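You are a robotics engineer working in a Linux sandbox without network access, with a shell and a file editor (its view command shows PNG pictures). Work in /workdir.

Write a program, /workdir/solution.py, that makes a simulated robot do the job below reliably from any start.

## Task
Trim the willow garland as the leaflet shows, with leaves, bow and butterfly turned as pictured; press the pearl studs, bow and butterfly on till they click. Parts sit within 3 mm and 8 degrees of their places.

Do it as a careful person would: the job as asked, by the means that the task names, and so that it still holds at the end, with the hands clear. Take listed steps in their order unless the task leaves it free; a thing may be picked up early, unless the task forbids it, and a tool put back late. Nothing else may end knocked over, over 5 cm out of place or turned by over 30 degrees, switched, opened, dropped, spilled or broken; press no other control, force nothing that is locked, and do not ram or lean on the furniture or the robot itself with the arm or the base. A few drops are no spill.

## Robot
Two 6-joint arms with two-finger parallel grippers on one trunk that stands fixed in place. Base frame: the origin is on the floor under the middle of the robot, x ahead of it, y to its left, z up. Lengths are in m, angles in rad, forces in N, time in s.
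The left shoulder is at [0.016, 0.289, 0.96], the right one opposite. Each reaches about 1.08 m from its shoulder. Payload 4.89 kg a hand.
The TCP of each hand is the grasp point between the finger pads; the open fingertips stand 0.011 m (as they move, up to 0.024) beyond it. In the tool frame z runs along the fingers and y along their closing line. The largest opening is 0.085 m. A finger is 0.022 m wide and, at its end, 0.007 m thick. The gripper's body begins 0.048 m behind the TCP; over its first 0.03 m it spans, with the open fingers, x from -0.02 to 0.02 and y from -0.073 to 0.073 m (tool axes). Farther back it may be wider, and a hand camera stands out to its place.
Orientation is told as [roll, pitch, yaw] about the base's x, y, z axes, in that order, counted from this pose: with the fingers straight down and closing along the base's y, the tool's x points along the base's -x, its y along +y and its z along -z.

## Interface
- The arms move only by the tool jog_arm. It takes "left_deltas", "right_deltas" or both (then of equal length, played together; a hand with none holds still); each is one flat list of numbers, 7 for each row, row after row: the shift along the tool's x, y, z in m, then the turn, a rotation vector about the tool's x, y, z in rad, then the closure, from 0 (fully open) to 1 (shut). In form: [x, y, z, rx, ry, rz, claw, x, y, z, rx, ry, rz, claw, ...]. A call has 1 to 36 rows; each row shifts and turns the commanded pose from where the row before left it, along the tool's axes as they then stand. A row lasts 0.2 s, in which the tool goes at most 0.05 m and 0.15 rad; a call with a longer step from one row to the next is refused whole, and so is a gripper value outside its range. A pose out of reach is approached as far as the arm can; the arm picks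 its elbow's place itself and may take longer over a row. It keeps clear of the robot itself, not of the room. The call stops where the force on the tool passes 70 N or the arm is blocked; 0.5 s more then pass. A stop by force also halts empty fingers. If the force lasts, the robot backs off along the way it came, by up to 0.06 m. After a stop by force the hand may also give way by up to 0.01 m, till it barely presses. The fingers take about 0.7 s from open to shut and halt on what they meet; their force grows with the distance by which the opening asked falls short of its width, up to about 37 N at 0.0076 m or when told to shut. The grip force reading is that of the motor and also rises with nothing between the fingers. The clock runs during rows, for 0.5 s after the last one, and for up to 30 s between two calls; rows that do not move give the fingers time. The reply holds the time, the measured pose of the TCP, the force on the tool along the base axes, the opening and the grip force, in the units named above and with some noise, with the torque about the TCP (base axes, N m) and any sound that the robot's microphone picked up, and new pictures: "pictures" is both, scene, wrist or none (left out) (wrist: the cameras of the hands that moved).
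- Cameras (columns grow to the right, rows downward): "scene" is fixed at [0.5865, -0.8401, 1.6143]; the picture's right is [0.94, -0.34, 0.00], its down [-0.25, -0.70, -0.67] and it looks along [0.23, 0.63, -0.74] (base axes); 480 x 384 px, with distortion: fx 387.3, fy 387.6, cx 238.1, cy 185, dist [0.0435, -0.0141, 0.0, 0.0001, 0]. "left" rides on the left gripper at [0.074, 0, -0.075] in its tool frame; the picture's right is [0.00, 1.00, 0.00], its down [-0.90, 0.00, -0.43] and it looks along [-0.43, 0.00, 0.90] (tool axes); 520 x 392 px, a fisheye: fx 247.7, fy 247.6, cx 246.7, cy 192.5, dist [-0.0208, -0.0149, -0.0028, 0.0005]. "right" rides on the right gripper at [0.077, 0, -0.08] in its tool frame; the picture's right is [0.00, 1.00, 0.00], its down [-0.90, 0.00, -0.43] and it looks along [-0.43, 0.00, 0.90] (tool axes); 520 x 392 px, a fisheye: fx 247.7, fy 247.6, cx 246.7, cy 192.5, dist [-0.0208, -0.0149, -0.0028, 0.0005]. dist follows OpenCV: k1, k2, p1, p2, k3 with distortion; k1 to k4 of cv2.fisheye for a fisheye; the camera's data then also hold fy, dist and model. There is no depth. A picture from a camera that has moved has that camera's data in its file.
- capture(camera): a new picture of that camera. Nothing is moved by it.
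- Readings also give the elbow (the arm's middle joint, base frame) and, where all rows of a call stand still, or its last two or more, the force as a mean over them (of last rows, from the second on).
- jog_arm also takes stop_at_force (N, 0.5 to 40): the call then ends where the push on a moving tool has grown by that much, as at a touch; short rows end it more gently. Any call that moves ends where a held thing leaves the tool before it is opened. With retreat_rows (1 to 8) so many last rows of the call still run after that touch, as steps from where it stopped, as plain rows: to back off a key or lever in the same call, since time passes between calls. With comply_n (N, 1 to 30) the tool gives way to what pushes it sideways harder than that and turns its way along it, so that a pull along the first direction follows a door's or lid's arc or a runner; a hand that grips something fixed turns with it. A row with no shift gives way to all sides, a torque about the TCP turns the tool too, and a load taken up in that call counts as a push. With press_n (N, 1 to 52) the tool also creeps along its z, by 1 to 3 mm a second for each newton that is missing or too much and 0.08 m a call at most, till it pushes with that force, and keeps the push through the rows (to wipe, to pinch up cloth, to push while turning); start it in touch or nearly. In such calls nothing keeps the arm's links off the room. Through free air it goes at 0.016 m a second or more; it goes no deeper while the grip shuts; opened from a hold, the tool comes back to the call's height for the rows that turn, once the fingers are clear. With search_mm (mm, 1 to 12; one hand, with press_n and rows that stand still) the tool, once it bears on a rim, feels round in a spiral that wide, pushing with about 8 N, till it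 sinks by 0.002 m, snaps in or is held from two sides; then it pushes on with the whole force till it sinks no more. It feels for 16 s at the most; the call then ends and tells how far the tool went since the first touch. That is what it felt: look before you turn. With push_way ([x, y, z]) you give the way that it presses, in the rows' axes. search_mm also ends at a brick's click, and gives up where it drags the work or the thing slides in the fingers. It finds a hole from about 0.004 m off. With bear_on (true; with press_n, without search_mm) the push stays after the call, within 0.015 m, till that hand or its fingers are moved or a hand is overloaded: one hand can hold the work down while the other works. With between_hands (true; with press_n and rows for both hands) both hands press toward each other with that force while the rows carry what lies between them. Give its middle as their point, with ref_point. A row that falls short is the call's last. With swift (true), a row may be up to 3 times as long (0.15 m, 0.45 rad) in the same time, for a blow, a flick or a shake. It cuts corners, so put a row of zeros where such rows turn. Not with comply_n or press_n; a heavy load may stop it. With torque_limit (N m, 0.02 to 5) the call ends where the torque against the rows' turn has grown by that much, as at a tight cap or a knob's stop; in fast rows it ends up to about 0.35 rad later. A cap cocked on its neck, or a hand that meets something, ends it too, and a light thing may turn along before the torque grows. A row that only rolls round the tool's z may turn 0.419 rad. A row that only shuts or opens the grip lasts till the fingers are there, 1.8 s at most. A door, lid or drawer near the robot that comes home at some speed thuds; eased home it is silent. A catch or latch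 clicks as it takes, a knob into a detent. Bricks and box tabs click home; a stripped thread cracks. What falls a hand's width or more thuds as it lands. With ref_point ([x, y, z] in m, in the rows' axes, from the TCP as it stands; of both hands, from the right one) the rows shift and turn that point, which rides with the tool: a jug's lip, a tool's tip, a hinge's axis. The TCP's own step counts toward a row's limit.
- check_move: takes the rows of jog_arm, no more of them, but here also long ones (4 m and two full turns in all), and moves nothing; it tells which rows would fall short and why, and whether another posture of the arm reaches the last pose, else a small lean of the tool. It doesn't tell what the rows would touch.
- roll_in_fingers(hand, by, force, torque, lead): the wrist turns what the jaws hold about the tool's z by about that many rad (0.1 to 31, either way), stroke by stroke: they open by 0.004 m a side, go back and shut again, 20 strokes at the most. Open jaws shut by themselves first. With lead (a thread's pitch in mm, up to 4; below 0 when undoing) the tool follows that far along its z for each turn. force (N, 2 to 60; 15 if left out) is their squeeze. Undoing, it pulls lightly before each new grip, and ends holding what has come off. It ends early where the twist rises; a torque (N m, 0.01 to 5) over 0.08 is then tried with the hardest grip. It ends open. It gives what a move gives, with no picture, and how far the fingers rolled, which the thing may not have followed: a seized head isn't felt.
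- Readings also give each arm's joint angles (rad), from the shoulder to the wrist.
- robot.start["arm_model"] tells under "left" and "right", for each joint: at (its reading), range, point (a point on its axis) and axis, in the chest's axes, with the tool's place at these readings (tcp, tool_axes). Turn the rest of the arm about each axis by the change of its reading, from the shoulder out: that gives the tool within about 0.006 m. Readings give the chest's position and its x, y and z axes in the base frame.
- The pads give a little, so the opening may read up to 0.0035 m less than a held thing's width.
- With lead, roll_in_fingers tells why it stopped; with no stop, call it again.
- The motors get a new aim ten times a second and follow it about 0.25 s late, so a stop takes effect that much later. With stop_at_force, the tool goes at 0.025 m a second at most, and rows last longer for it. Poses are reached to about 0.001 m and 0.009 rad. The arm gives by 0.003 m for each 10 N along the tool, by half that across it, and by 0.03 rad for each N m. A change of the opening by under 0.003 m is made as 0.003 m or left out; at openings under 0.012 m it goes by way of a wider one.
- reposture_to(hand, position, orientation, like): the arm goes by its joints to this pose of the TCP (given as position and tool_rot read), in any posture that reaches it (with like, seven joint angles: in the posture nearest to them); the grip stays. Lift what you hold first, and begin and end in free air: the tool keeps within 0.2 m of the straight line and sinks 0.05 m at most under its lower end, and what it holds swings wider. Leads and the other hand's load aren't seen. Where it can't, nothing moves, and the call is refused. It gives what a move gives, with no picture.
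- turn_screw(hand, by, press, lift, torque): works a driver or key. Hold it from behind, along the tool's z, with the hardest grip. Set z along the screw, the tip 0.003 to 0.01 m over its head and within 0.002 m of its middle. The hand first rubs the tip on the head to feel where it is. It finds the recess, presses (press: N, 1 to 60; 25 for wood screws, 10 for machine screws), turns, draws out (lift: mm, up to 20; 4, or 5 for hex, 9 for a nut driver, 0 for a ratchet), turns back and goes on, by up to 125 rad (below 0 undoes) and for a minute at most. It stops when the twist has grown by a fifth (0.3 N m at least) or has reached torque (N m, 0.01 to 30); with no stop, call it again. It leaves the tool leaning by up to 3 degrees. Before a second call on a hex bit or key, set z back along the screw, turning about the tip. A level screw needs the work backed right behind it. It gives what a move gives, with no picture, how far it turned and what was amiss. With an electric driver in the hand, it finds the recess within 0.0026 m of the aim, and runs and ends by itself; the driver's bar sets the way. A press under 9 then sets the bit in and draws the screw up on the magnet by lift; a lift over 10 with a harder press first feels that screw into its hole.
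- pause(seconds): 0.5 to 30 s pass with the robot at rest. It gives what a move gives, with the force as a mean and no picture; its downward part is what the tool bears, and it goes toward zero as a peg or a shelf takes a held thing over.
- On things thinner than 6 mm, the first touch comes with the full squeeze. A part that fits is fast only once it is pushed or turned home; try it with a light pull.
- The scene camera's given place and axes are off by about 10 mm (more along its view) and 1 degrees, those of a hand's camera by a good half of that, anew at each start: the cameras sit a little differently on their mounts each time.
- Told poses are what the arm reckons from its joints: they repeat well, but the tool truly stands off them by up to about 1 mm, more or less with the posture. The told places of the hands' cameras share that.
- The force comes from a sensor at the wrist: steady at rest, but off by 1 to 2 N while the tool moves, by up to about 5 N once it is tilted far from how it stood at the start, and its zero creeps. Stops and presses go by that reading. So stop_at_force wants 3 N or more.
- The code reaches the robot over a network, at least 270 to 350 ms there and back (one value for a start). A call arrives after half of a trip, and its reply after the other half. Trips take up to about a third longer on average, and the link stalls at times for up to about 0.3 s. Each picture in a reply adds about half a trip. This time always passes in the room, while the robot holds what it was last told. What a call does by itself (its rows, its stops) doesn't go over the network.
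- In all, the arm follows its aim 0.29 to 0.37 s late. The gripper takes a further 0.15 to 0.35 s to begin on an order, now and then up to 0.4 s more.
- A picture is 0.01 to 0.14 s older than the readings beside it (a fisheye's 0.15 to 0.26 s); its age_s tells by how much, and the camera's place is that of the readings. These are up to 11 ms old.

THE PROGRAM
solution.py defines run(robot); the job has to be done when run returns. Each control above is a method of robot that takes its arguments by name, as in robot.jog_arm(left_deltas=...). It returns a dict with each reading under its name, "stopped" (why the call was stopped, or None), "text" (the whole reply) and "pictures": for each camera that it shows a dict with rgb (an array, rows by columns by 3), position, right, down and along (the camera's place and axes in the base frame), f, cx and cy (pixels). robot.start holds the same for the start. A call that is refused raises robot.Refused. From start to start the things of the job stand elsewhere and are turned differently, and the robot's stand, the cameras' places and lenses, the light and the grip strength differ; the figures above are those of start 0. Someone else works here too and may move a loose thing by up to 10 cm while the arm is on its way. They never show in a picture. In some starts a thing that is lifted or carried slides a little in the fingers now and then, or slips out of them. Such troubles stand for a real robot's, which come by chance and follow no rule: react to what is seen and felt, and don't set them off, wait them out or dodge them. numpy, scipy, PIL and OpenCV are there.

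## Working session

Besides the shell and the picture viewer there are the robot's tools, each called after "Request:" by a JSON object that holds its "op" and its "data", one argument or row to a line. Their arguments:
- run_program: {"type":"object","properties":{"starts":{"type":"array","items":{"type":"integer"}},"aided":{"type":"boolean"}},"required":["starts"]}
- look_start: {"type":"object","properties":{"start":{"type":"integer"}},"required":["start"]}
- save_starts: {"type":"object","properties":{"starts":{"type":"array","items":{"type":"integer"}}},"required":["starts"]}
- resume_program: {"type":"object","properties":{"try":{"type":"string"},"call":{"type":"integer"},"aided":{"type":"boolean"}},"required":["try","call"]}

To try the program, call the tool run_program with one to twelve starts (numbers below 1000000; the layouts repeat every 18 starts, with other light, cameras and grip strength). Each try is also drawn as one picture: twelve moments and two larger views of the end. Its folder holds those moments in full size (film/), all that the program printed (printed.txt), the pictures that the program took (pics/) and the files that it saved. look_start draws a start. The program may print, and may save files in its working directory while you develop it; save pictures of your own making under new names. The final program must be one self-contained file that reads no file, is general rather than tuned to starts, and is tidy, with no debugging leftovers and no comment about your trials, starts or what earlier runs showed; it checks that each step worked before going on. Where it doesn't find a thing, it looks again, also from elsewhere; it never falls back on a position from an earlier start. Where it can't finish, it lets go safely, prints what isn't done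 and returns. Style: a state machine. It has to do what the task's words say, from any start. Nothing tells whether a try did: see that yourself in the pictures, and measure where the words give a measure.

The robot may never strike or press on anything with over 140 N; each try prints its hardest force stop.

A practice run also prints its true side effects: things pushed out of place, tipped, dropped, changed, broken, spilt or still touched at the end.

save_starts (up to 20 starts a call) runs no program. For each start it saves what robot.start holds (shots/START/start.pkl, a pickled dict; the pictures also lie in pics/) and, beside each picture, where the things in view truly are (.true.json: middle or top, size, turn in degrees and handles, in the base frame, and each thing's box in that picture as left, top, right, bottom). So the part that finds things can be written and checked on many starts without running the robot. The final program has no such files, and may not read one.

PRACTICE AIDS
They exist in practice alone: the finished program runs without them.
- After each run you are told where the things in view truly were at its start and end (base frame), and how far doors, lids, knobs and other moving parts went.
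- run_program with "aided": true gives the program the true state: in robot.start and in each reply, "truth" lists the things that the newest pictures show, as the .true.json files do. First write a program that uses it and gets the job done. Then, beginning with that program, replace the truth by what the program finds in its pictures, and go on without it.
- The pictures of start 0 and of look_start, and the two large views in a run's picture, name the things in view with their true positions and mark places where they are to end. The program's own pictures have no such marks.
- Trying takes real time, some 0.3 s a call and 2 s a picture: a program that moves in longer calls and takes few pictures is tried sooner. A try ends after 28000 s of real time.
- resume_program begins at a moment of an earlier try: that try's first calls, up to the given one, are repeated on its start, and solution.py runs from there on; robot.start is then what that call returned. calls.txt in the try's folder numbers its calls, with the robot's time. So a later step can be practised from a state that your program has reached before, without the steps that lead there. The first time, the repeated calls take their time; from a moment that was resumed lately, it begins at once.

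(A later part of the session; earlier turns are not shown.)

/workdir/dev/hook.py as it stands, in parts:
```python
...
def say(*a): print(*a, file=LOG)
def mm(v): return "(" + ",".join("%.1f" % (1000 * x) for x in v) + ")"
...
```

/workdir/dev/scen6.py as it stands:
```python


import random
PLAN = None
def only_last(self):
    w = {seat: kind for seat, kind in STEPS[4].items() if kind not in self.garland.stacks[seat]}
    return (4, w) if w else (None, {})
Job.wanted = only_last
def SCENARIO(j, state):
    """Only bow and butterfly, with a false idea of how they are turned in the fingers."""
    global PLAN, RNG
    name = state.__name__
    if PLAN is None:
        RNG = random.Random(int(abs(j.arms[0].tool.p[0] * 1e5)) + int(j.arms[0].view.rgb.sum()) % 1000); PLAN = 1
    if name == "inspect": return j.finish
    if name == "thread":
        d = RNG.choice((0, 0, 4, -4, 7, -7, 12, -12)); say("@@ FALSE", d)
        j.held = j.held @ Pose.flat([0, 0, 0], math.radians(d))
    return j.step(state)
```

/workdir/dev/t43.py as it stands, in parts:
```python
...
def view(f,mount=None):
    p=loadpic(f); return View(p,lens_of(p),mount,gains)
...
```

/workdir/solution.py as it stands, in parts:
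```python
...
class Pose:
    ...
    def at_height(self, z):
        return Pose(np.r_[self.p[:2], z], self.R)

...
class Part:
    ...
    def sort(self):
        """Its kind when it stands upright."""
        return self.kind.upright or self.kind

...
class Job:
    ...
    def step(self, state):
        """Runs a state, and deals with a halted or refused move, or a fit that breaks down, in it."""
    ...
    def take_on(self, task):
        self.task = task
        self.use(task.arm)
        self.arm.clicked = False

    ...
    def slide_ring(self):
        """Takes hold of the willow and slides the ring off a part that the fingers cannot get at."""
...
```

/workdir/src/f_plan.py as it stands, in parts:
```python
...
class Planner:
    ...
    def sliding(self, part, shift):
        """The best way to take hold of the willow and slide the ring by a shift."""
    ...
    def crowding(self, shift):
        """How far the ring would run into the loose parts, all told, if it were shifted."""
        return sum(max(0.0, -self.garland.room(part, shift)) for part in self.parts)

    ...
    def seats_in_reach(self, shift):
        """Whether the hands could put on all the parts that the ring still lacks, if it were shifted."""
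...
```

```bash
cd /workdir; cat src/*.py dev/hook.py dev/scen6.py > solution.py; python -c "import solution"; rm -rf __pycache__; cat dev/tr.py; cat dev/fin2.py | head -50
```

```text
import sys,re
for d in sys.argv[1:]:
    s=open(d+'/trace.txt').read()
    s=re.sub(r"\{'stop_at_force': [\d.]+\}","feel",s); s=re.sub(r"\{'press_n': (\d+), 'search_mm': \d+\}",r"SEARCH\1",s); s=re.sub(r"\{'press_n': (\d+)\}",r"press\1",s)
    s=re.sub(r"\.0([,\]])",r"\1",s); s=re.sub(r", ",",",s); s=s.replace('deg','°')
    s=re.sub(r"#\d+ ","",s); s=re.sub(r"w[\d.]+ F (\[.*?\]) *\n",r"\n",s)
    s=re.sub(r"\n +"," ",s)
    for a,b in (('descend','D'),('close','C'),('carry','K'),('thread','T'),('seat verify','V'),('verify','V'),(' choose',''),('ring True','R'),(' fit ',' '),('heard: ','')): s=s.replace(a,b)
    print(s)
"""Measures the end state of runs of a plain build from their own last pictures: python dev/fin2.py name runs/..."""
exec(open('/workdir/dev/lib.py').read())
ims=[]
for d in sys.argv[2:]:
    files=[f for f in sorted(glob.glob(d+'/pics/*.png'),key=lambda f:int(os.path.basename(f).split('_')[0])) if 'scene' not in f and not os.path.basename(f).startswith('000')]
    hand='left' if 'left' in os.path.basename(files[-1]) else 'right'
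    own=[f for f in files if hand in os.path.basename(f)]
    first=loadpic(files[0]); g=Garland()
    for k,f in enumerate(files):
        p=loadpic(f); g.pose=g.discover(View(p,lens_of(p),None,white_balance(first['rgb'])))
        if g.pose: break
    start=k+1 if hand=='right' else 0
    gains=white_balance(loadpic(own[0])['rgb'])
    p0=loadpic(d+f'/pics/000_{hand}.png')
    def view(f,mount=None):
        p=loadpic(f); return View(p,lens_of(p),mount,gains)
    mount,ring=calibrated(g,[view(f) for f in own[start:start+6]])
    g.pose=ring; g.stacks=stacks_after(4)
    V=[view(f,mount) for f in own[-2:]]
    class R: start=pickle.load(open('/workdir/shots/0/start.pkl','rb'))
    br=Arm(R,hand).bracket
    for v in V: v.hide([(v.told@br.inverse()).place(b) for b in hand_blocks(0.085)],2)
    ok=[g.follow(v) for v in V+V]
    o=[]
    for kind,seat in ((BUTTERFLY,0),(BOW,4)):
        P=seat_on(g.pose,seat); W=[v for v in V if v.shows(P.p,15)]
        st=max((Pose.flat(P.p,P.yaw+math.radians(a)) for a in range(-20,21,5)),key=lambda Q:sum(Patch(v,kind.model,Q).likeness(Q) for v in W))
        f=measured(W,kind,st); t=P.twist_to(f.pose); o.append('%s %.2f %.1fmm %+.1fdeg'%(kind.name,f.likeness,length(t[:2])*1e3,math.degrees(t[5])))
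    o.append('leaves '+' '.join('%+.1f'%math.degrees(wrap(covered(V,LEAF,s,g).pose.yaw-seat_on(g.pose,s).yaw)) for s in (1,3,5,7)))
    print(os.path.basename(d),all(ok[2:]),*o,flush=True)
    im=rect(V[-1],g.pose.shifted(UP*0.015)@Pose.flat([0,0,0],-math.pi/2),0.16,0.001,False).copy()
    cv2.putText(im,d.split('start')[1],(130,165),0,0.7,(255,255,0),2); ims.append(im)
save(sys.argv[1],tile(ims,4))
```

Request:
{"op": "run_program", "data": {
  "starts": [2006,2010,71,2011,2004,2008]
}}

```text
start 2006: the program ran to its end; ended at 237 s after 67 calls; force stops 0; side effects: none; picture: runs/024_start2006/film.png
truly, at the start (base frame, m): willow ring middle [0.801, -0.024, 0.772], turned -81.0 degrees; leaf pair middle [0.63, 0.373, 0.745], turned 48.0 degrees; leaf pair middle [0.59, 0.274, 0.745], turned -80.0 degrees; leaf pair middle [0.695, -0.247, 0.745], turned -84.0 degrees; leaf pair middle [0.736, -0.379, 0.745], turned -85.0 degrees; lace frill middle [0.703, 0.321, 0.745], turned -68.0 degrees; lace frill middle [0.785, -0.497, 0.745], turned 50.0 degrees; pink wooden flower middle [0.667, 0.131, 0.745], turned -80.0 degrees; pink wooden flower middle [0.809, -0.338, 0.745], turned 46.0 degrees; yellow wooden flower middle [1.065, -0.369, 0.745], turned 122.0 degrees; yellow wooden flower middle [0.932, 0.306, 0.745], turned 88.0 degrees; purple wooden flower middle [0.921, -0.228, 0.745], turned 155.0 degrees; purple wooden flower middle [0.683, 0.234, 0.745], turned -32.0 degrees; pearl stud middle [0.898, 0.246, 0.749], turned -76.0 degrees; pearl stud middle [0.722, -0.456, 0.749], turned -10.0 degrees; pearl stud middle [0.88, -0.444, 0.749], turned -43.0 degrees
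truly, at the end (base frame, m): willow ring middle [0.801, -0.023, 0.772], turned -81.0 degrees; leaf pair middle [0.63, 0.373, 0.745], turned 48.0 degrees; leaf pair middle [0.59, 0.274, 0.745], turned -80.0 degrees; leaf pair middle [0.695, -0.247, 0.745], turned -84.0 degrees; leaf pair middle [0.736, -0.379, 0.745], turned -85.0 degrees; lace frill middle [0.703, 0.321, 0.745], turned -68.0 degrees; lace frill middle [0.785, -0.497, 0.745], turned 50.0 degrees; pink wooden flower middle [0.667, 0.131, 0.745], turned -80.0 degrees; pink wooden flower middle [0.809, -0.338, 0.745], turned 46.0 degrees; yellow wooden flower middle [1.065, -0.369, 0.745], turned 122.0 degrees; yellow wooden flower middle [0.932, 0.306, 0.745], turned 88.0 degrees; purple wooden flower middle [0.921, -0.228, 0.745], turned 155.0 degrees; purple wooden flower middle [0.683, 0.234, 0.745], turned -32.0 degrees; pearl stud middle [0.898, 0.246, 0.749], turned -76.0 degrees; pearl stud middle [0.722, -0.456, 0.749], turned -10.0 degrees; pearl stud middle [0.88, -0.444, 0.749], turned -43.0 degrees
Not done: leaf pair on seat 1, leaf pair on seat 3, leaf pair on seat 5, leaf pair on seat 7, lace frill on seat 2, lace frill on seat 6, purple flower on seat 1, yellow flower on seat 2, pink flower on seat 3, pink flower on seat 5, yellow flower on seat 6, purple flower on seat 7, pearl stud on seat 1, pearl stud on seat 2, pearl stud on seat 3, pearl stud on seat 5, pearl stud on seat 6, pearl stud on seat 7

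start 2010: the program ran to its end; ended at 259 s after 67 calls; force stops 0; side effects: none; picture: runs/024_start2010/film.png
truly, at the start (base frame, m): willow ring middle [0.801, -0.093, 0.772], turned -77.0 degrees; leaf pair middle [0.631, 0.063, 0.745], turned -78.0 degrees; leaf pair middle [0.59, 0.188, 0.745], turned -88.0 degrees; leaf pair middle [1.079, -0.477, 0.745], turned -74.0 degrees; leaf pair middle [0.729, -0.435, 0.745], turned -59.0 degrees; lace frill middle [0.704, 0.29, 0.745], turned -102.0 degrees; lace frill middle [0.771, -0.563, 0.745], turned 25.0 degrees; pink wooden flower middle [0.568, 0.303, 0.745], turned -57.0 degrees; pink wooden flower middle [0.689, -0.319, 0.745], turned 62.0 degrees; yellow wooden flower middle [0.909, -0.338, 0.745], turned -56.0 degrees; yellow wooden flower middle [0.959, 0.249, 0.745], turned -46.0 degrees; purple wooden flower middle [1.019, -0.385, 0.745], turned 144.0 degrees; purple wooden flower middle [0.667, 0.145, 0.745], turned -29.0 degrees; pearl stud middle [0.872, 0.255, 0.749], turned 179.0 degrees; pearl stud middle [0.929, -0.484, 0.749], turned -92.0 degrees; pearl stud middle [0.738, -0.37, 0.749], turned 154.0 degrees
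truly, at the end (base frame, m): willow ring middle [0.802, -0.094, 0.772], turned -77.0 degrees; leaf pair middle [0.631, 0.063, 0.745], turned -78.0 degrees; leaf pair middle [0.59, 0.188, 0.745], turned -88.0 degrees; leaf pair middle [1.079, -0.477, 0.745], turned -74.0 degrees; leaf pair middle [0.729, -0.435, 0.745], turned -59.0 degrees; lace frill middle [0.704, 0.29, 0.745], turned -102.0 degrees; lace frill middle [0.771, -0.563, 0.745], turned 25.0 degrees; pink wooden flower middle [0.568, 0.303, 0.745], turned -57.0 degrees; pink wooden flower middle [0.689, -0.319, 0.745], turned 62.0 degrees; yellow wooden flower middle [0.909, -0.338, 0.745], turned -56.0 degrees; yellow wooden flower middle [0.959, 0.249, 0.745], turned -46.0 degrees; purple wooden flower middle [1.019, -0.385, 0.745], turned 144.0 degrees; purple wooden flower middle [0.667, 0.145, 0.745], turned -29.0 degrees; pearl stud middle [0.872, 0.255, 0.749], turned 179.0 degrees; pearl stud middle [0.929, -0.484, 0.749], turned -92.0 degrees; pearl stud middle [0.738, -0.37, 0.749], turned 154.0 degrees
Not done: leaf pair on seat 1, leaf pair on seat 3, leaf pair on seat 5, leaf pair on seat 7, lace frill on seat 2, lace frill on seat 6, purple flower on seat 1, yellow flower on seat 2, pink flower on seat 3, pink flower on seat 5, yellow flower on seat 6, purple flower on seat 7, pearl stud on seat 1, pearl stud on seat 2, pearl stud on seat 3, pearl stud on seat 5, pearl stud on seat 6, pearl stud on seat 7

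start 71: the program ran to its end; ended at 246 s after 67 calls; force stops 0; side effects: none; picture: runs/024_start71/film.png
truly, at the start (base frame, m): willow ring middle [0.816, -0.035, 0.772], turned -81.0 degrees; leaf pair middle [0.908, 0.207, 0.745], turned -13.0 degrees; leaf pair middle [0.55, 0.303, 0.745], turned 105.0 degrees; leaf pair middle [0.693, -0.267, 0.745], turned -110.0 degrees; leaf pair middle [0.995, -0.262, 0.745], turned 33.0 degrees; lace frill middle [0.671, 0.331, 0.745], turned -79.0 degrees; lace frill middle [1.052, -0.414, 0.745], turned -170.0 degrees; pink wooden flower middle [0.68, 0.161, 0.745], turned -60.0 degrees; pink wooden flower middle [0.786, -0.321, 0.745], turned -25.0 degrees; yellow wooden flower middle [0.822, -0.223, 0.745], turned -37.0 degrees; yellow wooden flower middle [0.59, 0.149, 0.745], turned -135.0 degrees; purple wooden flower middle [0.943, -0.394, 0.745], turned -135.0 degrees; purple wooden flower middle [0.823, 0.352, 0.745], turned 63.0 degrees; pearl stud middle [0.594, 0.074, 0.749], turned -82.0 degrees; pearl stud middle [0.743, -0.384, 0.749], turned 32.0 degrees; pearl stud middle [0.98, -0.197, 0.749], turned 159.0 degrees
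truly, at the end (base frame, m): willow ring middle [0.816, -0.035, 0.772], turned -81.0 degrees; leaf pair middle [0.908, 0.207, 0.745], turned -13.0 degrees; leaf pair middle [0.55, 0.303, 0.745], turned 105.0 degrees; leaf pair middle [0.693, -0.267, 0.745], turned -110.0 degrees; leaf pair middle [0.995, -0.262, 0.745], turned 33.0 degrees; lace frill middle [0.671, 0.331, 0.745], turned -79.0 degrees; lace frill middle [1.052, -0.414, 0.745], turned -170.0 degrees; pink wooden flower middle [0.68, 0.161, 0.745], turned -60.0 degrees; pink wooden flower middle [0.786, -0.321, 0.745], turned -25.0 degrees; yellow wooden flower middle [0.822, -0.223, 0.745], turned -37.0 degrees; yellow wooden flower middle [0.59, 0.149, 0.745], turned -135.0 degrees; purple wooden flower middle [0.943, -0.394, 0.745], turned -135.0 degrees; purple wooden flower middle [0.823, 0.352, 0.745], turned 63.0 degrees; pearl stud middle [0.594, 0.074, 0.749], turned -82.0 degrees; pearl stud middle [0.743, -0.384, 0.749], turned 32.0 degrees; pearl stud middle [0.98, -0.197, 0.749], turned 159.0 degrees
Not done: leaf pair on seat 1, leaf pair on seat 3, leaf pair on seat 5, leaf pair on seat 7, lace frill on seat 2, lace frill on seat 6, purple flower on seat 1, yellow flower on seat 2, pink flower on seat 3, pink flower on seat 5, yellow flower on seat 6, purple flower on seat 7, pearl stud on seat 1, pearl stud on seat 2, pearl stud on seat 3, pearl stud on seat 5, pearl stud on seat 6, pearl stud on seat 7

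start 2011: the program ran to its end; ended at 275 s after 77 calls; force stops 0; side effects: none; picture: runs/024_start2011/film.png
truly, at the start (base frame, m): willow ring middle [0.794, -0.024, 0.772], turned -79.0 degrees; leaf pair middle [0.592, 0.147, 0.745], turned 101.0 degrees; leaf pair middle [0.562, 0.267, 0.745], turned 89.0 degrees; leaf pair middle [0.695, -0.247, 0.745], turned -84.0 degrees; leaf pair middle [0.728, -0.398, 0.745], turned -78.0 degrees; lace frill middle [0.671, 0.331, 0.745], turned -79.0 degrees; lace frill middle [1.008, -0.431, 0.745], turned 159.0 degrees; pink wooden flower middle [0.727, 0.181, 0.745], turned -61.0 degrees; pink wooden flower middle [0.8, -0.335, 0.745], turned -71.0 degrees; yellow wooden flower middle [0.87, -0.162, 0.745], turned -19.0 degrees; yellow wooden flower middle [0.897, 0.303, 0.745], turned -139.0 degrees; purple wooden flower middle [0.857, -0.271, 0.745], turned -1.0 degrees; purple wooden flower middle [0.649, 0.227, 0.745], turned -11.0 degrees; pearl stud middle [0.814, 0.347, 0.749], turned -12.0 degrees; pearl stud middle [0.999, -0.26, 0.749], turned 40.0 degrees; pearl stud middle [0.9, -0.227, 0.749], turned 148.0 degrees
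truly, at the end (base frame, m): willow ring middle [0.794, -0.024, 0.772], turned -79.0 degrees; leaf pair middle [0.592, 0.147, 0.745], turned 101.0 degrees; leaf pair middle [0.562, 0.267, 0.745], turned 89.0 degrees; leaf pair middle [0.695, -0.247, 0.745], turned -84.0 degrees; leaf pair middle [0.728, -0.398, 0.745], turned -78.0 degrees; lace frill middle [0.671, 0.331, 0.745], turned -79.0 degrees; lace frill middle [1.008, -0.431, 0.745], turned 159.0 degrees; pink wooden flower middle [0.727, 0.181, 0.745], turned -61.0 degrees; pink wooden flower middle [0.8, -0.335, 0.745], turned -71.0 degrees; yellow wooden flower middle [0.87, -0.162, 0.745], turned -19.0 degrees; yellow wooden flower middle [0.897, 0.303, 0.745], turned -139.0 degrees; purple wooden flower middle [0.857, -0.271, 0.745], turned -1.0 degrees; purple wooden flower middle [0.649, 0.227, 0.745], turned -11.0 degrees; pearl stud middle [0.814, 0.347, 0.749], turned -12.0 degrees; pearl stud middle [0.999, -0.26, 0.749], turned 40.0 degrees; pearl stud middle [0.9, -0.227, 0.749], turned 148.0 degrees
Not done: leaf pair on seat 1, leaf pair on seat 3, leaf pair on seat 5, leaf pair on seat 7, lace frill on seat 2, lace frill on seat 6, purple flower on seat 1, yellow flower on seat 2, pink flower on seat 3, pink flower on seat 5, yellow flower on seat 6, purple flower on seat 7, pearl stud on seat 1, pearl stud on seat 2, pearl stud on seat 3, pearl stud on seat 5, pearl stud on seat 6, pearl stud on seat 7

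start 2004: the program ran to its end; ended at 275 s after 78 calls; force stops 0; side effects: none; picture: runs/024_start2004/film.png
truly, at the start (base frame, m): willow ring middle [0.804, -0.02, 0.772], turned -90.0 degrees; leaf pair middle [0.868, 0.247, 0.745], turned 47.0 degrees; leaf pair middle [0.598, 0.226, 0.745], turned -84.0 degrees; leaf pair middle [0.689, -0.294, 0.745], turned 108.0 degrees; leaf pair middle [0.741, -0.368, 0.745], turned 54.0 degrees; lace frill middle [0.671, 0.331, 0.745], turned -79.0 degrees; lace frill middle [1.028, -0.393, 0.745], turned -137.0 degrees; pink wooden flower middle [0.816, 0.373, 0.745], turned 92.0 degrees; pink wooden flower middle [0.859, -0.309, 0.745], turned -36.0 degrees; yellow wooden flower middle [0.76, -0.217, 0.745], turned -55.0 degrees; yellow wooden flower middle [0.796, 0.146, 0.745], turned -17.0 degrees; purple wooden flower middle [0.96, -0.282, 0.745], turned -20.0 degrees; purple wooden flower middle [0.673, 0.171, 0.745], turned 167.0 degrees; pearl stud middle [0.594, 0.379, 0.749], turned -151.0 degrees; pearl stud middle [0.761, -0.475, 0.749], turned 69.0 degrees; pearl stud middle [0.956, -0.151, 0.749], turned -112.0 degrees
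truly, at the end (base frame, m): willow ring middle [0.806, -0.021, 0.772], turned -89.0 degrees; leaf pair middle [0.868, 0.247, 0.745], turned 47.0 degrees; leaf pair middle [0.598, 0.226, 0.745], turned -84.0 degrees; leaf pair middle [0.689, -0.294, 0.745], turned 108.0 degrees; leaf pair middle [0.741, -0.368, 0.745], turned 54.0 degrees; lace frill middle [0.671, 0.331, 0.745], turned -79.0 degrees; lace frill middle [1.028, -0.393, 0.745], turned -137.0 degrees; pink wooden flower middle [0.816, 0.373, 0.745], turned 92.0 degrees; pink wooden flower middle [0.859, -0.309, 0.745], turned -36.0 degrees; yellow wooden flower middle [0.76, -0.217, 0.745], turned -55.0 degrees; yellow wooden flower middle [0.796, 0.146, 0.745], turned -17.0 degrees; purple wooden flower middle [0.96, -0.282, 0.745], turned -20.0 degrees; purple wooden flower middle [0.673, 0.171, 0.745], turned 167.0 degrees; pearl stud middle [0.594, 0.379, 0.749], turned -151.0 degrees; pearl stud middle [0.761, -0.475, 0.749], turned 69.0 degrees; pearl stud middle [0.956, -0.151, 0.749], turned -112.0 degrees
Not done: leaf pair on seat 1, leaf pair on seat 3, leaf pair on seat 5, leaf pair on seat 7, lace frill on seat 2, lace frill on seat 6, purple flower on seat 1, yellow flower on seat 2, pink flower on seat 3, pink flower on seat 5, yellow flower on seat 6, purple flower on seat 7, pearl stud on seat 1, pearl stud on seat 2, pearl stud on seat 3, pearl stud on seat 5, pearl stud on seat 6, pearl stud on seat 7

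start 2008: the program ran to its end; ended at 240 s after 66 calls; force stops 0; side effects: none; picture: runs/024_start2008/film.png
truly, at the start (base frame, m): willow ring middle [0.794, -0.024, 0.772], turned -79.0 degrees; leaf pair middle [0.746, 0.248, 0.745], turned -1.0 degrees; leaf pair middle [0.596, 0.263, 0.745], turned -84.0 degrees; leaf pair middle [0.67, -0.225, 0.745], turned -142.0 degrees; leaf pair middle [0.715, -0.411, 0.745], turned -124.0 degrees; lace frill middle [0.678, 0.329, 0.745], turned -115.0 degrees; lace frill middle [0.824, -0.477, 0.745], turned -180.0 degrees; pink wooden flower middle [0.698, 0.161, 0.745], turned -77.0 degrees; pink wooden flower middle [0.736, -0.29, 0.745], turned 122.0 degrees; yellow wooden flower middle [1.043, -0.321, 0.745], turned 154.0 degrees; yellow wooden flower middle [0.805, 0.31, 0.745], turned -44.0 degrees; purple wooden flower middle [0.865, -0.304, 0.745], turned -13.0 degrees; purple wooden flower middle [0.603, 0.382, 0.745], turned -131.0 degrees; pearl stud middle [0.904, 0.25, 0.749], turned -52.0 degrees; pearl stud middle [1.017, -0.392, 0.749], turned 89.0 degrees; pearl stud middle [0.919, -0.196, 0.749], turned -179.0 degrees
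truly, at the end (base frame, m): willow ring middle [0.794, -0.025, 0.772], turned -79.0 degrees; leaf pair middle [0.746, 0.248, 0.745], turned -1.0 degrees; leaf pair middle [0.596, 0.263, 0.745], turned -84.0 degrees; leaf pair middle [0.67, -0.225, 0.745], turned -142.0 degrees; leaf pair middle [0.715, -0.411, 0.745], turned -124.0 degrees; lace frill middle [0.678, 0.329, 0.745], turned -115.0 degrees; lace frill middle [0.824, -0.477, 0.745], turned -180.0 degrees; pink wooden flower middle [0.698, 0.161, 0.745], turned -77.0 degrees; pink wooden flower middle [0.736, -0.29, 0.745], turned 122.0 degrees; yellow wooden flower middle [1.043, -0.321, 0.745], turned 154.0 degrees; yellow wooden flower middle [0.805, 0.31, 0.745], turned -44.0 degrees; purple wooden flower middle [0.865, -0.304, 0.745], turned -13.0 degrees; purple wooden flower middle [0.603, 0.382, 0.745], turned -131.0 degrees; pearl stud middle [0.904, 0.25, 0.749], turned -52.0 degrees; pearl stud middle [1.017, -0.392, 0.749], turned 89.0 degrees; pearl stud middle [0.919, -0.196, 0.749], turned -179.0 degrees
Not done: leaf pair on seat 1, leaf pair on seat 3, leaf pair on seat 5, leaf pair on seat 7, lace frill on seat 2, lace frill on seat 6, purple flower on seat 1, yellow flower on seat 2, pink flower on seat 3, pink flower on seat 5, yellow flower on seat 6, purple flower on seat 7, pearl stud on seat 1, pearl stud on seat 2, pearl stud on seat 3, pearl stud on seat 5, pearl stud on seat 6, pearl stud on seat 7
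```

```bash
cd /workdir; python dev/tr.py runs/024_start* | grep -v '^$' | cut -c1-520
```

```text
  find_ring calibrate (804.3,-20.5,774.2) (0,0,0.0) [] {'leaf pair': 1,'lace frill': 1,'purple flower': 1,'pink flower': 1,'pearl stud': 2,'bow': 1} calibrate (804.9,-20.6,774.0) (-5.6,2,12.3) [] {}
== 128s left bow (768.6,278.2) seat 4 yaw 160 tilt 0 spin 0  cost 0.0 s25 0.96 (-0.6,-0.2) 0.0° D feel z35.4  s26 0.97 (0.3,0.1) 0.2° C K s27 hand 0.96 x0.4 z0.0 p0.0 y0.1 s27 R 4 (-0.3,0.2) -0.0° T
@@ FALSE 0 feel h9.0 (-0.6,0.1) w19.6 F [0,0,1] touch press8 h8.9 (-0.6,0.2)  SEARCH8 h1.3 (0.8,-0.3) w19.6 F [0,0,2] sank straighten s28 hand 0.90 x-0.0 z0.0 p0.1 y-0.5 seat press5 h1.1 (1.1,-0.3)  press16 h0.9 (1.1,-0.4)  press4 h1.1 (1.1,-0.4)  press25 h-0.3 (1,-0.1) w19.6 F [-6,4,24]  snap press4 h-0.3 (1,-0.1)  V s29 ring False 2 (0,0.0) 0.0° s29 0.91 (-0.2,0.2) -1.1° judge
== 195s right butterfly (911.8,-438.5) seat None yaw 190 tilt 0 spin 0 to (849.4,-399.9) yaw-170 lean0 cost 1.4 s30 0.93 (0.1,-0.0) 0.0° D feel z32.6  s31 0.88 (0.2,0.2) 0.1° C set_down feel h0.4 (0.1,0.2) w15.6 F [0,0,1] touch
== 216s right butterfly (849.4,-399.9) seat 0 yaw 50 tilt 8 spin 0  cost 1.4 s32 0.97 (0.2,-0.1) -0.5° D feel z33.8  s33 0.95 (0.1,0.0) 0.1° C K s34 hand 0.81 x-0.7 z0.0 p0.0 y4.6 s34 R 4 (-0.1,-1.1) 0.2° T
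@@ FALSE 12 feel h9.1 (0.4,-0.2) w15.6 F [-0,0,0] touch press8 h9.2 (0.6,-0.2)  SEARCH8 h2.2 (1.2,-0.2) w15.6 F [0,0,1] sank straighten s35 hand 0.86 x-0.3 z0.0 p0.7 y-11.6 s36 hand 0.87 x-0.0 z0.0 p-0.0 y-0.0 seat press5 h1.9 (1.1,0.0)  press16 h1.7 (1.2,0.0)  press4 h1.9 (1.2,0.0)  press25 h-1.6 (1.2,0.3) w15.6 F [-2,1,21]  snap press4 h-1.6 (1.2,0.3)  V s37 R 5 (1.5,-0.2) 0.3° s37 0.90 (0.1,-0.1) -0.6° judge inspect finish report
end 275s
  find_ring calibrate (801.5,-22.5,774.0) (0,0,0.0) [('lace',0.79)] {'leaf pair': 2,'lace frill': 1,'purple flower': 1,'yellow flower': 1,'pink flower': 1,'pearl stud': 3,'bow': 1} calibrate (801.7,-22.7,774.8) (-0.1,-3.4,3.4) [('lace',0.79)] {}
== 122s left bow (782.6,445.5) seat 4 yaw 100 tilt 0 spin 0  cost 0.1 s25 0.93 (0.3,-0.4) 0.1° D feel z35.1  s26 0.91 (-0,-0.3) 0.1° C K s27 hand 0.96 x-0.4 z0.0 p0.3 y0.1 s27 R 5 (0.1,-0.2) -0.0° T
@@ FALSE 12 feel h3.8 (-0,-0.2)  straighten s28 hand 0.92 x-0.1 z0.0 p-0.0 y-11.9 s29 hand 0.91 x-0.1 z0.0 p0.0 y0.1 seat press5 h1.1 (-0.2,0.0)  press16 h0.9 (0.4,-0.4)  press4 h1.0 (0.5,-0.7)  press25 h-0.6 (0.2,-0.5) w19.5 F [-5,5,24]  snap press4 h-0.6 (0.3,-0.5)  V s30 R 5 (-0.3,-0.3) -0.1° s30 0.92 (-0.4,-0.5) -1.1° judge
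== 188s right butterfly (913.7,-368.2) seat 0 yaw 0 tilt 8 spin 0  cost 1.3 s31 0.87 (-0.3,1.0) 0.2° D feel z34.2  s32 0.80 (0,-0.1) -0.1° C K s33 hand 0.96 x0.6 z0.9 p-3.2 y-11.3 s33 R 4 (0.3,0.7) 0.2° T
@@ FALSE -12 feel h3.1 (-0.1,-0.4)  straighten s34 hand 0.80 x-0.9 z0.0 p-0.1 y12.2 s35 hand 0.80 x-0.0 z0.0 p0.0 y-0.2 seat press5 h1.1 (0,0.3)  press16 h0.8 (0.2,0.5)  press4 h1.0 (0.1,0.5)  press25 h-1.4 (0.1,0.2) w15.7 F [-4,-3,22]  snap press4 h-1.3 (-0.1,0.2)  V s36 R 5 (-0.1,0.3) -0.0° s36 0.82 (0.9,-0.1) -0.7° judge inspect finish report
end 237s
  find_ring calibrate (794.4,-24.5,774.0) (0,0,0.0) [('lace',0.76)] {'leaf pair': 2,'lace frill': 1,'purple flower': 1,'yellow flower': 1,'pearl stud': 3,'bow': 1} calibrate (794.3,-23.4,772.9) (0.1,0.2,6.5) [('lace',0.76)] {}
== 123s left bow (851.8,369.7) seat 4 yaw 70 tilt 0 spin 0  cost 0.3 s25 0.95 (-0.1,-0.3) 0.2° D feel z36.2  s26 0.94 (0,0.2) -0.1° C K s27 hand 0.96 x-1.4 z2.5 p0.5 y0.0 s27 R 4 (-0.8,0.4) 0.1° T
@@ FALSE 12 feel h10.3 (0.5,0.6) w19.5 F [-0,0,-1] touch press8 h3.2 (-0.4,-0.1)  straighten s28 hand 0.91 x0.0 z0.0 p-0.0 y-12.2 s29 hand 0.91 x0.0 z0.0 p-0.1 y-0.1 seat press5 h3.4 (0.4,0.2)  press16 h3.2 (0.5,0.2)  press4 h3.4 (0.5,0.2)  press25 h1.8 (0.5,0.4) w19.5 F [-5,4,23]  snap press4 h1.8 (0.5,0.4)  V s30 R 4 (-0.6,-0.3) 0.1° s30 0.90 (-0.3,-0.3) -0.4° judge
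== 196s right butterfly (957.5,-275.2) seat 0 yaw 20 tilt 8 spin 0  cost 0.8 s31 0.97 (0.2,-0.2) 0.0° D feel z34.1  s32 0.95 (-0.1,-0.0) -0.0° C K s33 hand 0.83 x0.0 z0.0 p-0.2 y0.8 s33 R 4 (0.6,-1.9) -0.3° T
@@ FALSE 0 feel h3.2 (0.6,-0.1)  straighten s34 hand 0.83 x0.0 z0.0 p0.0 y0.1 seat press5 h0.9 (0.9,0.5)  press16 h0.6 (1.1,0.5)  press4 h0.8 (1.1,0.4)  press25 h-2.3 (1.1,0.6) w15.6 F [-4,-0,21]  snap press4 h-2.2 (1.1,0.7)  V s35 R 4 (1,0.1) -0.1° s35 0.83 (0.2,-0.2) 0.6° judge inspect finish report
end 240s
  find_ring calibrate (800,-93.4,773.9) (0,0,0.0) [] {'leaf pair': 2,'lace frill': 1,'purple flower': 1,'yellow flower': 1,'pink flower': 1,'pearl stud': 2} calibrate (800.1,-94.1,773.6) (6.4,1.7,-16.0) [] {}
== 128s left bow (862.2,159.8) seat 4 yaw 210 tilt 0 spin 0  cost 0.3 s25 0.96 (0.3,0.6) 0.0° D feel z36.6  s26 0.95 (0.1,0.1) -0.1° C K s27 hand 0.96 x0.2 z0.0 p0.2 y-0.2 s27 R 4 (-0.6,0.1) -0.0° T
@@ FALSE 0 feel h4.2 (0.2,-0.2)  straighten s28 hand 0.91 x-0.1 z0.0 p-0.0 y0.0 seat press5 h1.4 (0.7,-0.4)  press16 h1.2 (0.7,-0.3)  press4 h1.4 (0.8,-0.4)  press25 h0.1 (1.1,-0.6)  press4 h-0.5 (0.7,-0.3) w19.9 F [-0,0,4]  snap V s29 R 3 (-0.4,-0.0) 0.1° s29 0.93 (0.1,-0.1) -0.1° judge
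== 192s right butterfly (849.2,-414.4) seat 0 yaw 330 tilt 8 spin 0  cost 0.7 s30 0.96 (0.4,0.6) -0.2° D feel z34.0  s31 0.89 (-0.3,0.1) 0.2° C K s32 hand 0.96 x-0.0 z0.0 p-0.1 y0.3 s32 R 4 (0.7,-0.1) 0.2° T
@@ FALSE -12 feel h7.4 (1,0.2) w16.0 F [-0,-0,0] touch press8 h7.4 (0.9,0.2)  SEARCH8 h0.8 (1.2,0.5)  straighten s33 hand 0.84 x-0.1 z0.0 p0.4 y11.7 s34 hand 0.82 x0.1 z0.0 p-0.2 y0.0 seat press5 h0.8 (1.4,0.5)  press16 h0.6 (1.5,0.4)  press4 h0.8 (1.6,0.5)  press25 h-1.4 (2,0.5) w16.0 F [-6,-1,22]  snap press4 h-1.4 (1.9,0.5)  V s35 R 4 (1.2,0.1) 0.3° s35 0.88 (0.1,-0.2) -0.8° judge inspect finish report
end 259s
  find_ring calibrate (794.1,-24.4,773.6) (0,0,0.0) [('pear',0.78),('pear',0.78),('butt',0.77),('lace',0.68)] {'leaf pair': 2,'lace frill': 1,'purple flower': 1,'yellow flower': 1,'pearl stud': 2} calibrate (794.2,-25,774.0) (-0.9,-1.3,1.5) [('pear',0.78),('pear',0.78),('butt',0.77),('lace',0.68)] {}
== 128s left bow (768.3,277.9) seat 4 yaw 150 tilt 0 spin 0  cost 0.0 s25 0.96 (-0.5,0.1) -0.1° D feel z35.2  s26 0.96 (0.3,-0.0) 0.2° C K s27 hand 0.97 x0.4 z0.0 p-0.2 y0.7 s27 R 4 (0.1,0.6) 0.0° T
@@ FALSE -12 feel h7.4 (0.4,0.4) w20.2 F [0,1,-0] touch press8 h0.7 (0.6,0.4)  straighten s28 hand 0.90 x-0.1 z0.0 p0.1 y12.3 s29 hand 0.92 x-1.6 z2.3 p0.1 y-1.1 seat press5 h3.0 (-1.5,0.1)  press16 h2.8 (-1.4,0.0)  press4 h3.0 (-1.6,0.1)  press25 h1.7 (-1.5,0.2) w20.2 F [-4,5,24]  snap press4 h1.7 (-1.5,0.3)  V s30 R 3 (-1.1,-0.1) -0.2° s30 0.92 (-0.1,0.1) -0.6° judge
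== 198s right butterfly (949.9,-341.8) seat None yaw 170 tilt 0 spin 0 to (792.8,-228.4) yaw-130 lean0 cost 1.2 s31 0.93 (0.1,0.1) 0.1° D feel z33.2  s32 0.92 (-0.2,0.2) -0.2° C set_down feel h-0.3 (0.5,0.4) w15.5 F [-1,1,1] touch
== 220s right butterfly (792.8,-228.4) seat 0 yaw 30 tilt 8 spin 0  cost 1.2 s33 0.91 (0.1,-0.8) 0.7° D feel z34.1  s34 0.92 (0,0.2) -0.2° C K s35 hand 0.86 x1.1 z-0.9 p-2.7 y0.4 s35 R 5 (0.6,0.3) -0.2° T
@@ FALSE 4 feel h3.7 (0.8,0.4)  straighten s36 hand 0.79 x-0.2 z0.0 p-0.2 y-3.9 s37 hand 0.81 x0.0 z0.0 p0.0 y-0.2 seat press5 h1.2 (0.4,0.6)  press16 h0.4 (0.5,0.2)  press4 h0.7 (0.6,0.2)  press25 h-1.9 (0.7,0.4) w15.8 F [-5,-2,22]  snap press4 h-1.8 (0.6,0.3)  V s38 R 4 (0.7,-0.3) -0.1° s38 0.80 (0.2,-0.0) -0.2° judge inspect finish report
end 275s
  find_ring calibrate (815.3,-33.4,775.1) (0,0,0.0) [('butt',0.69)] {'leaf pair': 2,'lace frill': 1,'purple flower': 1,'yellow flower': 1,'pink flower': 1,'pearl stud': 3} calibrate (815.2,-35.3,774.2) (0.1,2.8,1.7) [('butt',0.69)] {}
== 128s left bow (735.4,241.7) seat 4 yaw 150 tilt 0 spin 0  cost 0.0 s25 0.97 (-0.1,-0.2) -0.2° D feel z36.2  s26 0.96 (-0.1,-0.0) 0.0° C K s27 hand 0.98 x0.1 z0.0 p-0.3 y-0.1 s27 R 4 (-0.6,0.5) -0.0° T
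@@ FALSE -4 feel h3.8 (0.5,0.3)  straighten s28 hand 0.91 x-0.1 z0.0 p0.1 y4.2 s29 hand 0.92 x-0.0 z0.0 p-0.0 y0.1 seat press5 h1.6 (0.3,-0.3)  press16 h1.5 (0.6,-0.4)  press4 h1.6 (0.3,-0.3)  press25 h0.5 (0.4,-0.1) w19.9 F [-5,4,23]  snap press4 h0.5 (0.3,-0.1)  V s30 R 3 (0.1,-0.2) -0.1° s30 0.93 (-0.1,0.3) 0.3° judge
== 193s right butterfly (838.9,-383.5) seat 0 yaw 20 tilt 14 spin 0  cost 1.1 s31 0.87 (0.3,0.3) 0.3° D feel z35.1  s32 0.86 (-0.1,0.3) -0.2° C K s33 hand 0.83 x0.4 z0.2 p-2.2 y0.8 s33 R 4 (0.5,1.0) 0.2° T
@@ FALSE 12 feel h3.4 (0.7,-0.0)  straighten s34 hand 0.74 x-0.1 z0.0 p0.2 y-11.6 s35 hand 0.78 x-0.0 z0.0 p0.3 y-0.3 seat press5 h1.3 (0.4,-0.7)  press16 h0.8 (0.4,-0.8)  press4 h1.0 (0.4,-0.9)  press25 h-2.3 (0.8,-0.7) w15.5 F [-6,-3,21]  snap press4 h-2.3 (0.7,-0.7)  V s36 R 4 (0.8,-0.4) 0.1° s36 0.78 (0.8,0.4) 0.2° judge inspect finish report
end 246s
```

```bash
cd /workdir; cat > dev/scen7.py <<'EOF'


import random
PLAN = None
def SCENARIO(j, state):
    """The whole job, with the ring slid away behind the program's back."""
    global PLAN, RNG
    name = state.__name__
    if PLAN is None:
        RNG = random.Random(int(abs(j.arms[0].tool.p[0] * 1e5)) + int(j.arms[0].view.rgb.sum()) % 1000)
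        PLAN = {RNG.randrange(0, 8)}
    done = sum(map(len, j.garland.stacks))
    if name == "choose" and done in PLAN:
        PLAN.discard(done); g = j.garland; pl = j.planner
        C = [np.array([x, y, 0.0]) for x in (0.02, 0.03, 0.04) for y in (-0.08, -0.06, -0.04, 0.04, 0.06, 0.08)]
        C.sort(key=lambda s: pl.seats_in_reach(s) + 20 * pl.crowding(s) + 5 * s[0])
        for s in C:
            t = pl.sliding(j.parts[0], s)
            if t: break
        if not t: say("@@ NOSLIDE"); return j.step(state)
        say("@@ SLIDE", mm(s[:2]), "in reach", pl.seats_in_reach(s), "crowd %.3f" % pl.crowding(s))
        old = g.pose; j.take_on(t); j.slide_ring(); g.pose = old.at_height(g.pose.p[2]); j.setbacks = 0
        return j.choose
    return j.step(state)
EOF
cat src/*.py dev/hook.py dev/scen7.py > solution.py; python -c "import solution"; rm -rf __pycache__
```

```text
(no output)
```

Request:
{"op": "run_program", "data": {
  "starts": [20,47,2013,71]
}}

```text
start 20: the program ran to its end; ended at 983 s after 366 calls; force stops 0; side effects: none; picture: runs/025_start20/film.png
truly, at the start (base frame, m): willow ring middle [0.83, -0.059, 0.772], turned -79.0 degrees; leaf pair middle [0.654, 0.11, 0.745], turned -73.0 degrees; leaf pair middle [0.641, 0.261, 0.745], turned 109.0 degrees; leaf pair middle [0.69, -0.214, 0.745], turned 129.0 degrees; leaf pair middle [1.05, -0.465, 0.745], turned 9.0 degrees; lace frill middle [0.894, 0.241, 0.745], turned -140.0 degrees; lace frill middle [0.815, -0.505, 0.745], turned 48.0 degrees; pink wooden flower middle [0.73, 0.115, 0.745], turned -66.0 degrees; pink wooden flower middle [0.979, -0.339, 0.745], turned 10.0 degrees; yellow wooden flower middle [0.848, -0.383, 0.745], turned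 -4.0 degrees; yellow wooden flower middle [0.816, 0.155, 0.745], turned 13.0 degrees; purple wooden flower middle [0.825, -0.238, 0.745], turned -61.0 degrees; purple wooden flower middle [0.753, 0.369, 0.745], turned 126.0 degrees; pearl stud middle [0.827, 0.278, 0.749], turned -137.0 degrees; pearl stud middle [0.902, -0.437, 0.749], turned 18.0 degrees; pearl stud middle [0.592, 0.182, 0.749], turned 70.0 degrees
truly, at the end (base frame, m): willow ring middle [0.842, -0.019, 0.772], turned -82.0 degrees; leaf pair middle [0.759, 0.045, 0.779], turned -39.0 degrees; leaf pair middle [0.906, 0.064, 0.779], turned -125.0 degrees; leaf pair middle [0.779, -0.102, 0.779], turned -128.0 degrees; leaf pair middle [0.926, -0.082, 0.779], turned -36.0 degrees; lace frill middle [0.828, 0.085, 0.779], turned -163.0 degrees; lace frill middle [0.856, -0.123, 0.779], turned 80.0 degrees; pink wooden flower middle [0.758, 0.045, 0.79], turned -38.0 degrees; pink wooden flower middle [0.779, -0.103, 0.79], turned -7.0 degrees; yellow wooden flower middle [0.856, -0.123, 0.79], turned 38.0 degrees; yellow wooden flower middle [0.828, 0.085, 0.79], turned 38.0 degrees; purple wooden flower middle [0.926, -0.082, 0.79], turned -37.0 degrees; purple wooden flower middle [0.906, 0.065, 0.79], turned 112.0 degrees; pearl stud middle [0.906, 0.064, 0.804], turned -153.0 degrees; pearl stud middle [0.856, -0.123, 0.804], turned 36.0 degrees; pearl stud middle [0.828, 0.085, 0.804], turned 61.0 degrees
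Setback: the ring had to be slid aside
Setback: the ring had to be slid aside
The garland is trimmed.

start 47: the program ran to its end; ended at 1003 s after 362 calls; force stops 0; side effects: none; picture: runs/025_start47/film.png
truly, at the start (base frame, m): willow ring middle [0.83, -0.059, 0.772], turned -79.0 degrees; leaf pair middle [0.663, 0.149, 0.745], turned 36.0 degrees; leaf pair middle [0.631, 0.228, 0.745], turned -84.0 degrees; leaf pair middle [0.707, -0.283, 0.745], turned -138.0 degrees; leaf pair middle [0.79, -0.431, 0.745], turned -52.0 degrees; lace frill middle [1.013, 0.323, 0.745], turned -40.0 degrees; lace frill middle [0.96, -0.473, 0.745], turned 15.0 degrees; pink wooden flower middle [0.709, 0.097, 0.745], turned -63.0 degrees; pink wooden flower middle [1.057, -0.283, 0.745], turned 43.0 degrees; yellow wooden flower middle [0.775, -0.519, 0.745], turned 62.0 degrees; yellow wooden flower middle [0.734, 0.392, 0.745], turned -150.0 degrees; purple wooden flower middle [0.949, -0.289, 0.745], turned -68.0 degrees; purple wooden flower middle [0.712, 0.29, 0.745], turned 104.0 degrees; pearl stud middle [0.916, 0.224, 0.749], turned 172.0 degrees; pearl stud middle [0.9, -0.349, 0.749], turned -25.0 degrees; pearl stud middle [0.728, -0.333, 0.749], turned -141.0 degrees
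truly, at the end (base frame, m): willow ring middle [0.833, -0.099, 0.772], turned -79.0 degrees; leaf pair middle [0.892, -0.012, 0.779], turned 56.0 degrees; leaf pair middle [0.746, -0.041, 0.779], turned -34.0 degrees; leaf pair middle [0.775, -0.186, 0.779], turned -124.0 degrees; leaf pair middle [0.92, -0.157, 0.779], turned -34.0 degrees; lace frill middle [0.813, 0.004, 0.779], turned -58.0 degrees; lace frill middle [0.854, -0.202, 0.779], turned 35.0 degrees; pink wooden flower middle [0.747, -0.041, 0.79], turned -93.0 degrees; pink wooden flower middle [0.775, -0.186, 0.79], turned -4.0 degrees; yellow wooden flower middle [0.854, -0.202, 0.79], turned 41.0 degrees; yellow wooden flower middle [0.813, 0.004, 0.79], turned 161.0 degrees; purple wooden flower middle [0.92, -0.158, 0.79], turned -34.0 degrees; purple wooden flower middle [0.892, -0.012, 0.79], turned 117.0 degrees; pearl stud middle [0.813, 0.004, 0.804], turned 149.0 degrees; pearl stud middle [0.921, -0.157, 0.804], turned -17.0 degrees; pearl stud middle [0.775, -0.186, 0.804], turned -136.0 degrees
Setback: the ring had to be slid aside
Setback: the ring is not where it was
Setback: the purple flower sits badly in the fingers
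Setback: the ring had to be slid aside
Setback: the fingers did not close on the pearl stud
The garland is trimmed.

start 2013: the program ran to its end; ended at 923 s after 341 calls; force stops 0; side effects: none; picture: runs/025_start2013/film.png
truly, at the start (base frame, m): willow ring middle [0.83, -0.059, 0.772], turned -79.0 degrees; leaf pair middle [0.654, 0.11, 0.745], turned -73.0 degrees; leaf pair middle [0.632, 0.258, 0.745], turned 64.0 degrees; leaf pair middle [0.762, -0.344, 0.745], turned -83.0 degrees; leaf pair middle [0.786, -0.494, 0.745], turned -40.0 degrees; lace frill middle [0.764, 0.335, 0.745], turned -136.0 degrees; lace frill middle [0.886, -0.407, 0.745], turned -112.0 degrees; pink wooden flower middle [0.73, 0.115, 0.745], turned -66.0 degrees; pink wooden flower middle [1.018, -0.376, 0.745], turned 32.0 degrees; yellow wooden flower middle [0.885, -0.197, 0.745], turned -35.0 degrees; yellow wooden flower middle [0.841, 0.149, 0.745], turned 5.0 degrees; purple wooden flower middle [0.939, -0.264, 0.745], turned -48.0 degrees; purple wooden flower middle [0.745, 0.218, 0.745], turned -23.0 degrees; pearl stud middle [0.908, 0.364, 0.749], turned -103.0 degrees; pearl stud middle [1.077, -0.295, 0.749], turned -46.0 degrees; pearl stud middle [0.697, -0.236, 0.749], turned 98.0 degrees
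truly, at the end (base frame, m): willow ring middle [0.826, -0.008, 0.772], turned -79.0 degrees; leaf pair middle [0.739, 0.05, 0.779], turned -34.0 degrees; leaf pair middle [0.885, 0.079, 0.779], turned 56.0 degrees; leaf pair middle [0.914, -0.066, 0.779], turned -34.0 degrees; leaf pair middle [0.768, -0.095, 0.779], turned 54.0 degrees; lace frill middle [0.806, 0.095, 0.779], turned -159.0 degrees; lace frill middle [0.847, -0.11, 0.779], turned -99.0 degrees; pink wooden flower middle [0.739, 0.05, 0.79], turned -34.0 degrees; pink wooden flower middle [0.768, -0.095, 0.79], turned 56.0 degrees; yellow wooden flower middle [0.847, -0.111, 0.79], turned -78.0 degrees; yellow wooden flower middle [0.806, 0.095, 0.79], turned -79.0 degrees; purple wooden flower middle [0.913, -0.066, 0.79], turned -34.0 degrees; purple wooden flower middle [0.885, 0.079, 0.79], turned -3.0 degrees; pearl stud middle [0.806, 0.095, 0.804], turned -131.0 degrees; pearl stud middle [0.913, -0.066, 0.804], turned 40.0 degrees; pearl stud middle [0.847, -0.111, 0.804], turned 109.0 degrees
Setback: the ring had to be slid aside
The garland is trimmed.

start 71: the program ran to its end; ended at 1385 s after 452 calls; force stops 1, the hardest at 70 N; side effects: none; picture: runs/025_start71/film.png
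truly, at the start (base frame, m): willow ring middle [0.816, -0.035, 0.772], turned -81.0 degrees; leaf pair middle [0.908, 0.207, 0.745], turned -13.0 degrees; leaf pair middle [0.55, 0.303, 0.745], turned 105.0 degrees; leaf pair middle [0.693, -0.267, 0.745], turned -110.0 degrees; leaf pair middle [0.995, -0.262, 0.745], turned 33.0 degrees; lace frill middle [0.671, 0.331, 0.745], turned -79.0 degrees; lace frill middle [1.052, -0.414, 0.745], turned -170.0 degrees; pink wooden flower middle [0.68, 0.161, 0.745], turned -60.0 degrees; pink wooden flower middle [0.786, -0.321, 0.745], turned -25.0 degrees; yellow wooden flower middle [0.822, -0.223, 0.745], turned -37.0 degrees; yellow wooden flower middle [0.59, 0.149, 0.745], turned -135.0 degrees; purple wooden flower middle [0.943, -0.394, 0.745], turned -135.0 degrees; purple wooden flower middle [0.823, 0.352, 0.745], turned 63.0 degrees; pearl stud middle [0.594, 0.074, 0.749], turned -82.0 degrees; pearl stud middle [0.743, -0.384, 0.749], turned 32.0 degrees; pearl stud middle [0.98, -0.197, 0.749], turned 159.0 degrees
truly, at the end (base frame, m): willow ring middle [0.821, 0.083, 0.772], turned -76.0 degrees; leaf pair middle [0.874, 0.174, 0.779], turned 59.0 degrees; leaf pair middle [0.73, 0.136, 0.779], turned 151.0 degrees; leaf pair middle [0.768, -0.007, 0.779], turned -120.0 degrees; leaf pair middle [0.911, 0.03, 0.779], turned -31.0 degrees; lace frill middle [0.794, 0.185, 0.779], turned -96.0 degrees; lace frill middle [0.847, -0.018, 0.779], turned -136.0 degrees; pink wooden flower middle [0.73, 0.136, 0.79], turned -31.0 degrees; pink wooden flower middle [0.768, -0.007, 0.79], turned 0.0 degrees; yellow wooden flower middle [0.847, -0.018, 0.79], turned -16.0 degrees; yellow wooden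 flower middle [0.794, 0.185, 0.79], turned -138.0 degrees; purple wooden flower middle [0.911, 0.03, 0.79], turned -91.0 degrees; purple wooden flower middle [0.874, 0.174, 0.79], turned 59.0 degrees; pearl stud middle [0.73, 0.137, 0.804], turned -82.0 degrees; pearl stud middle [0.768, -0.007, 0.804], turned 61.0 degrees; pearl stud middle [0.911, 0.03, 0.804], turned 91.0 degrees
Setback: the ring had to be slid aside
Setback: the ring is not where it was
Setback: the ring had to be slid aside
Setback: the pearl stud slipped out
Setback: the lying pearl stud had to be set straight
Setback: the pearl stud was not seen on its seat
Setback: the ring had to be slid aside
Setback: the lying pearl stud had to be set straight
Setback: no butterfly was found within reach
Setback: no butterfly was found within reach
Setback: no butterfly was found within reach
Setback: no butterfly was found within reach
Giving up: no butterfly was found within reach
Not done: butterfly on seat 0
```

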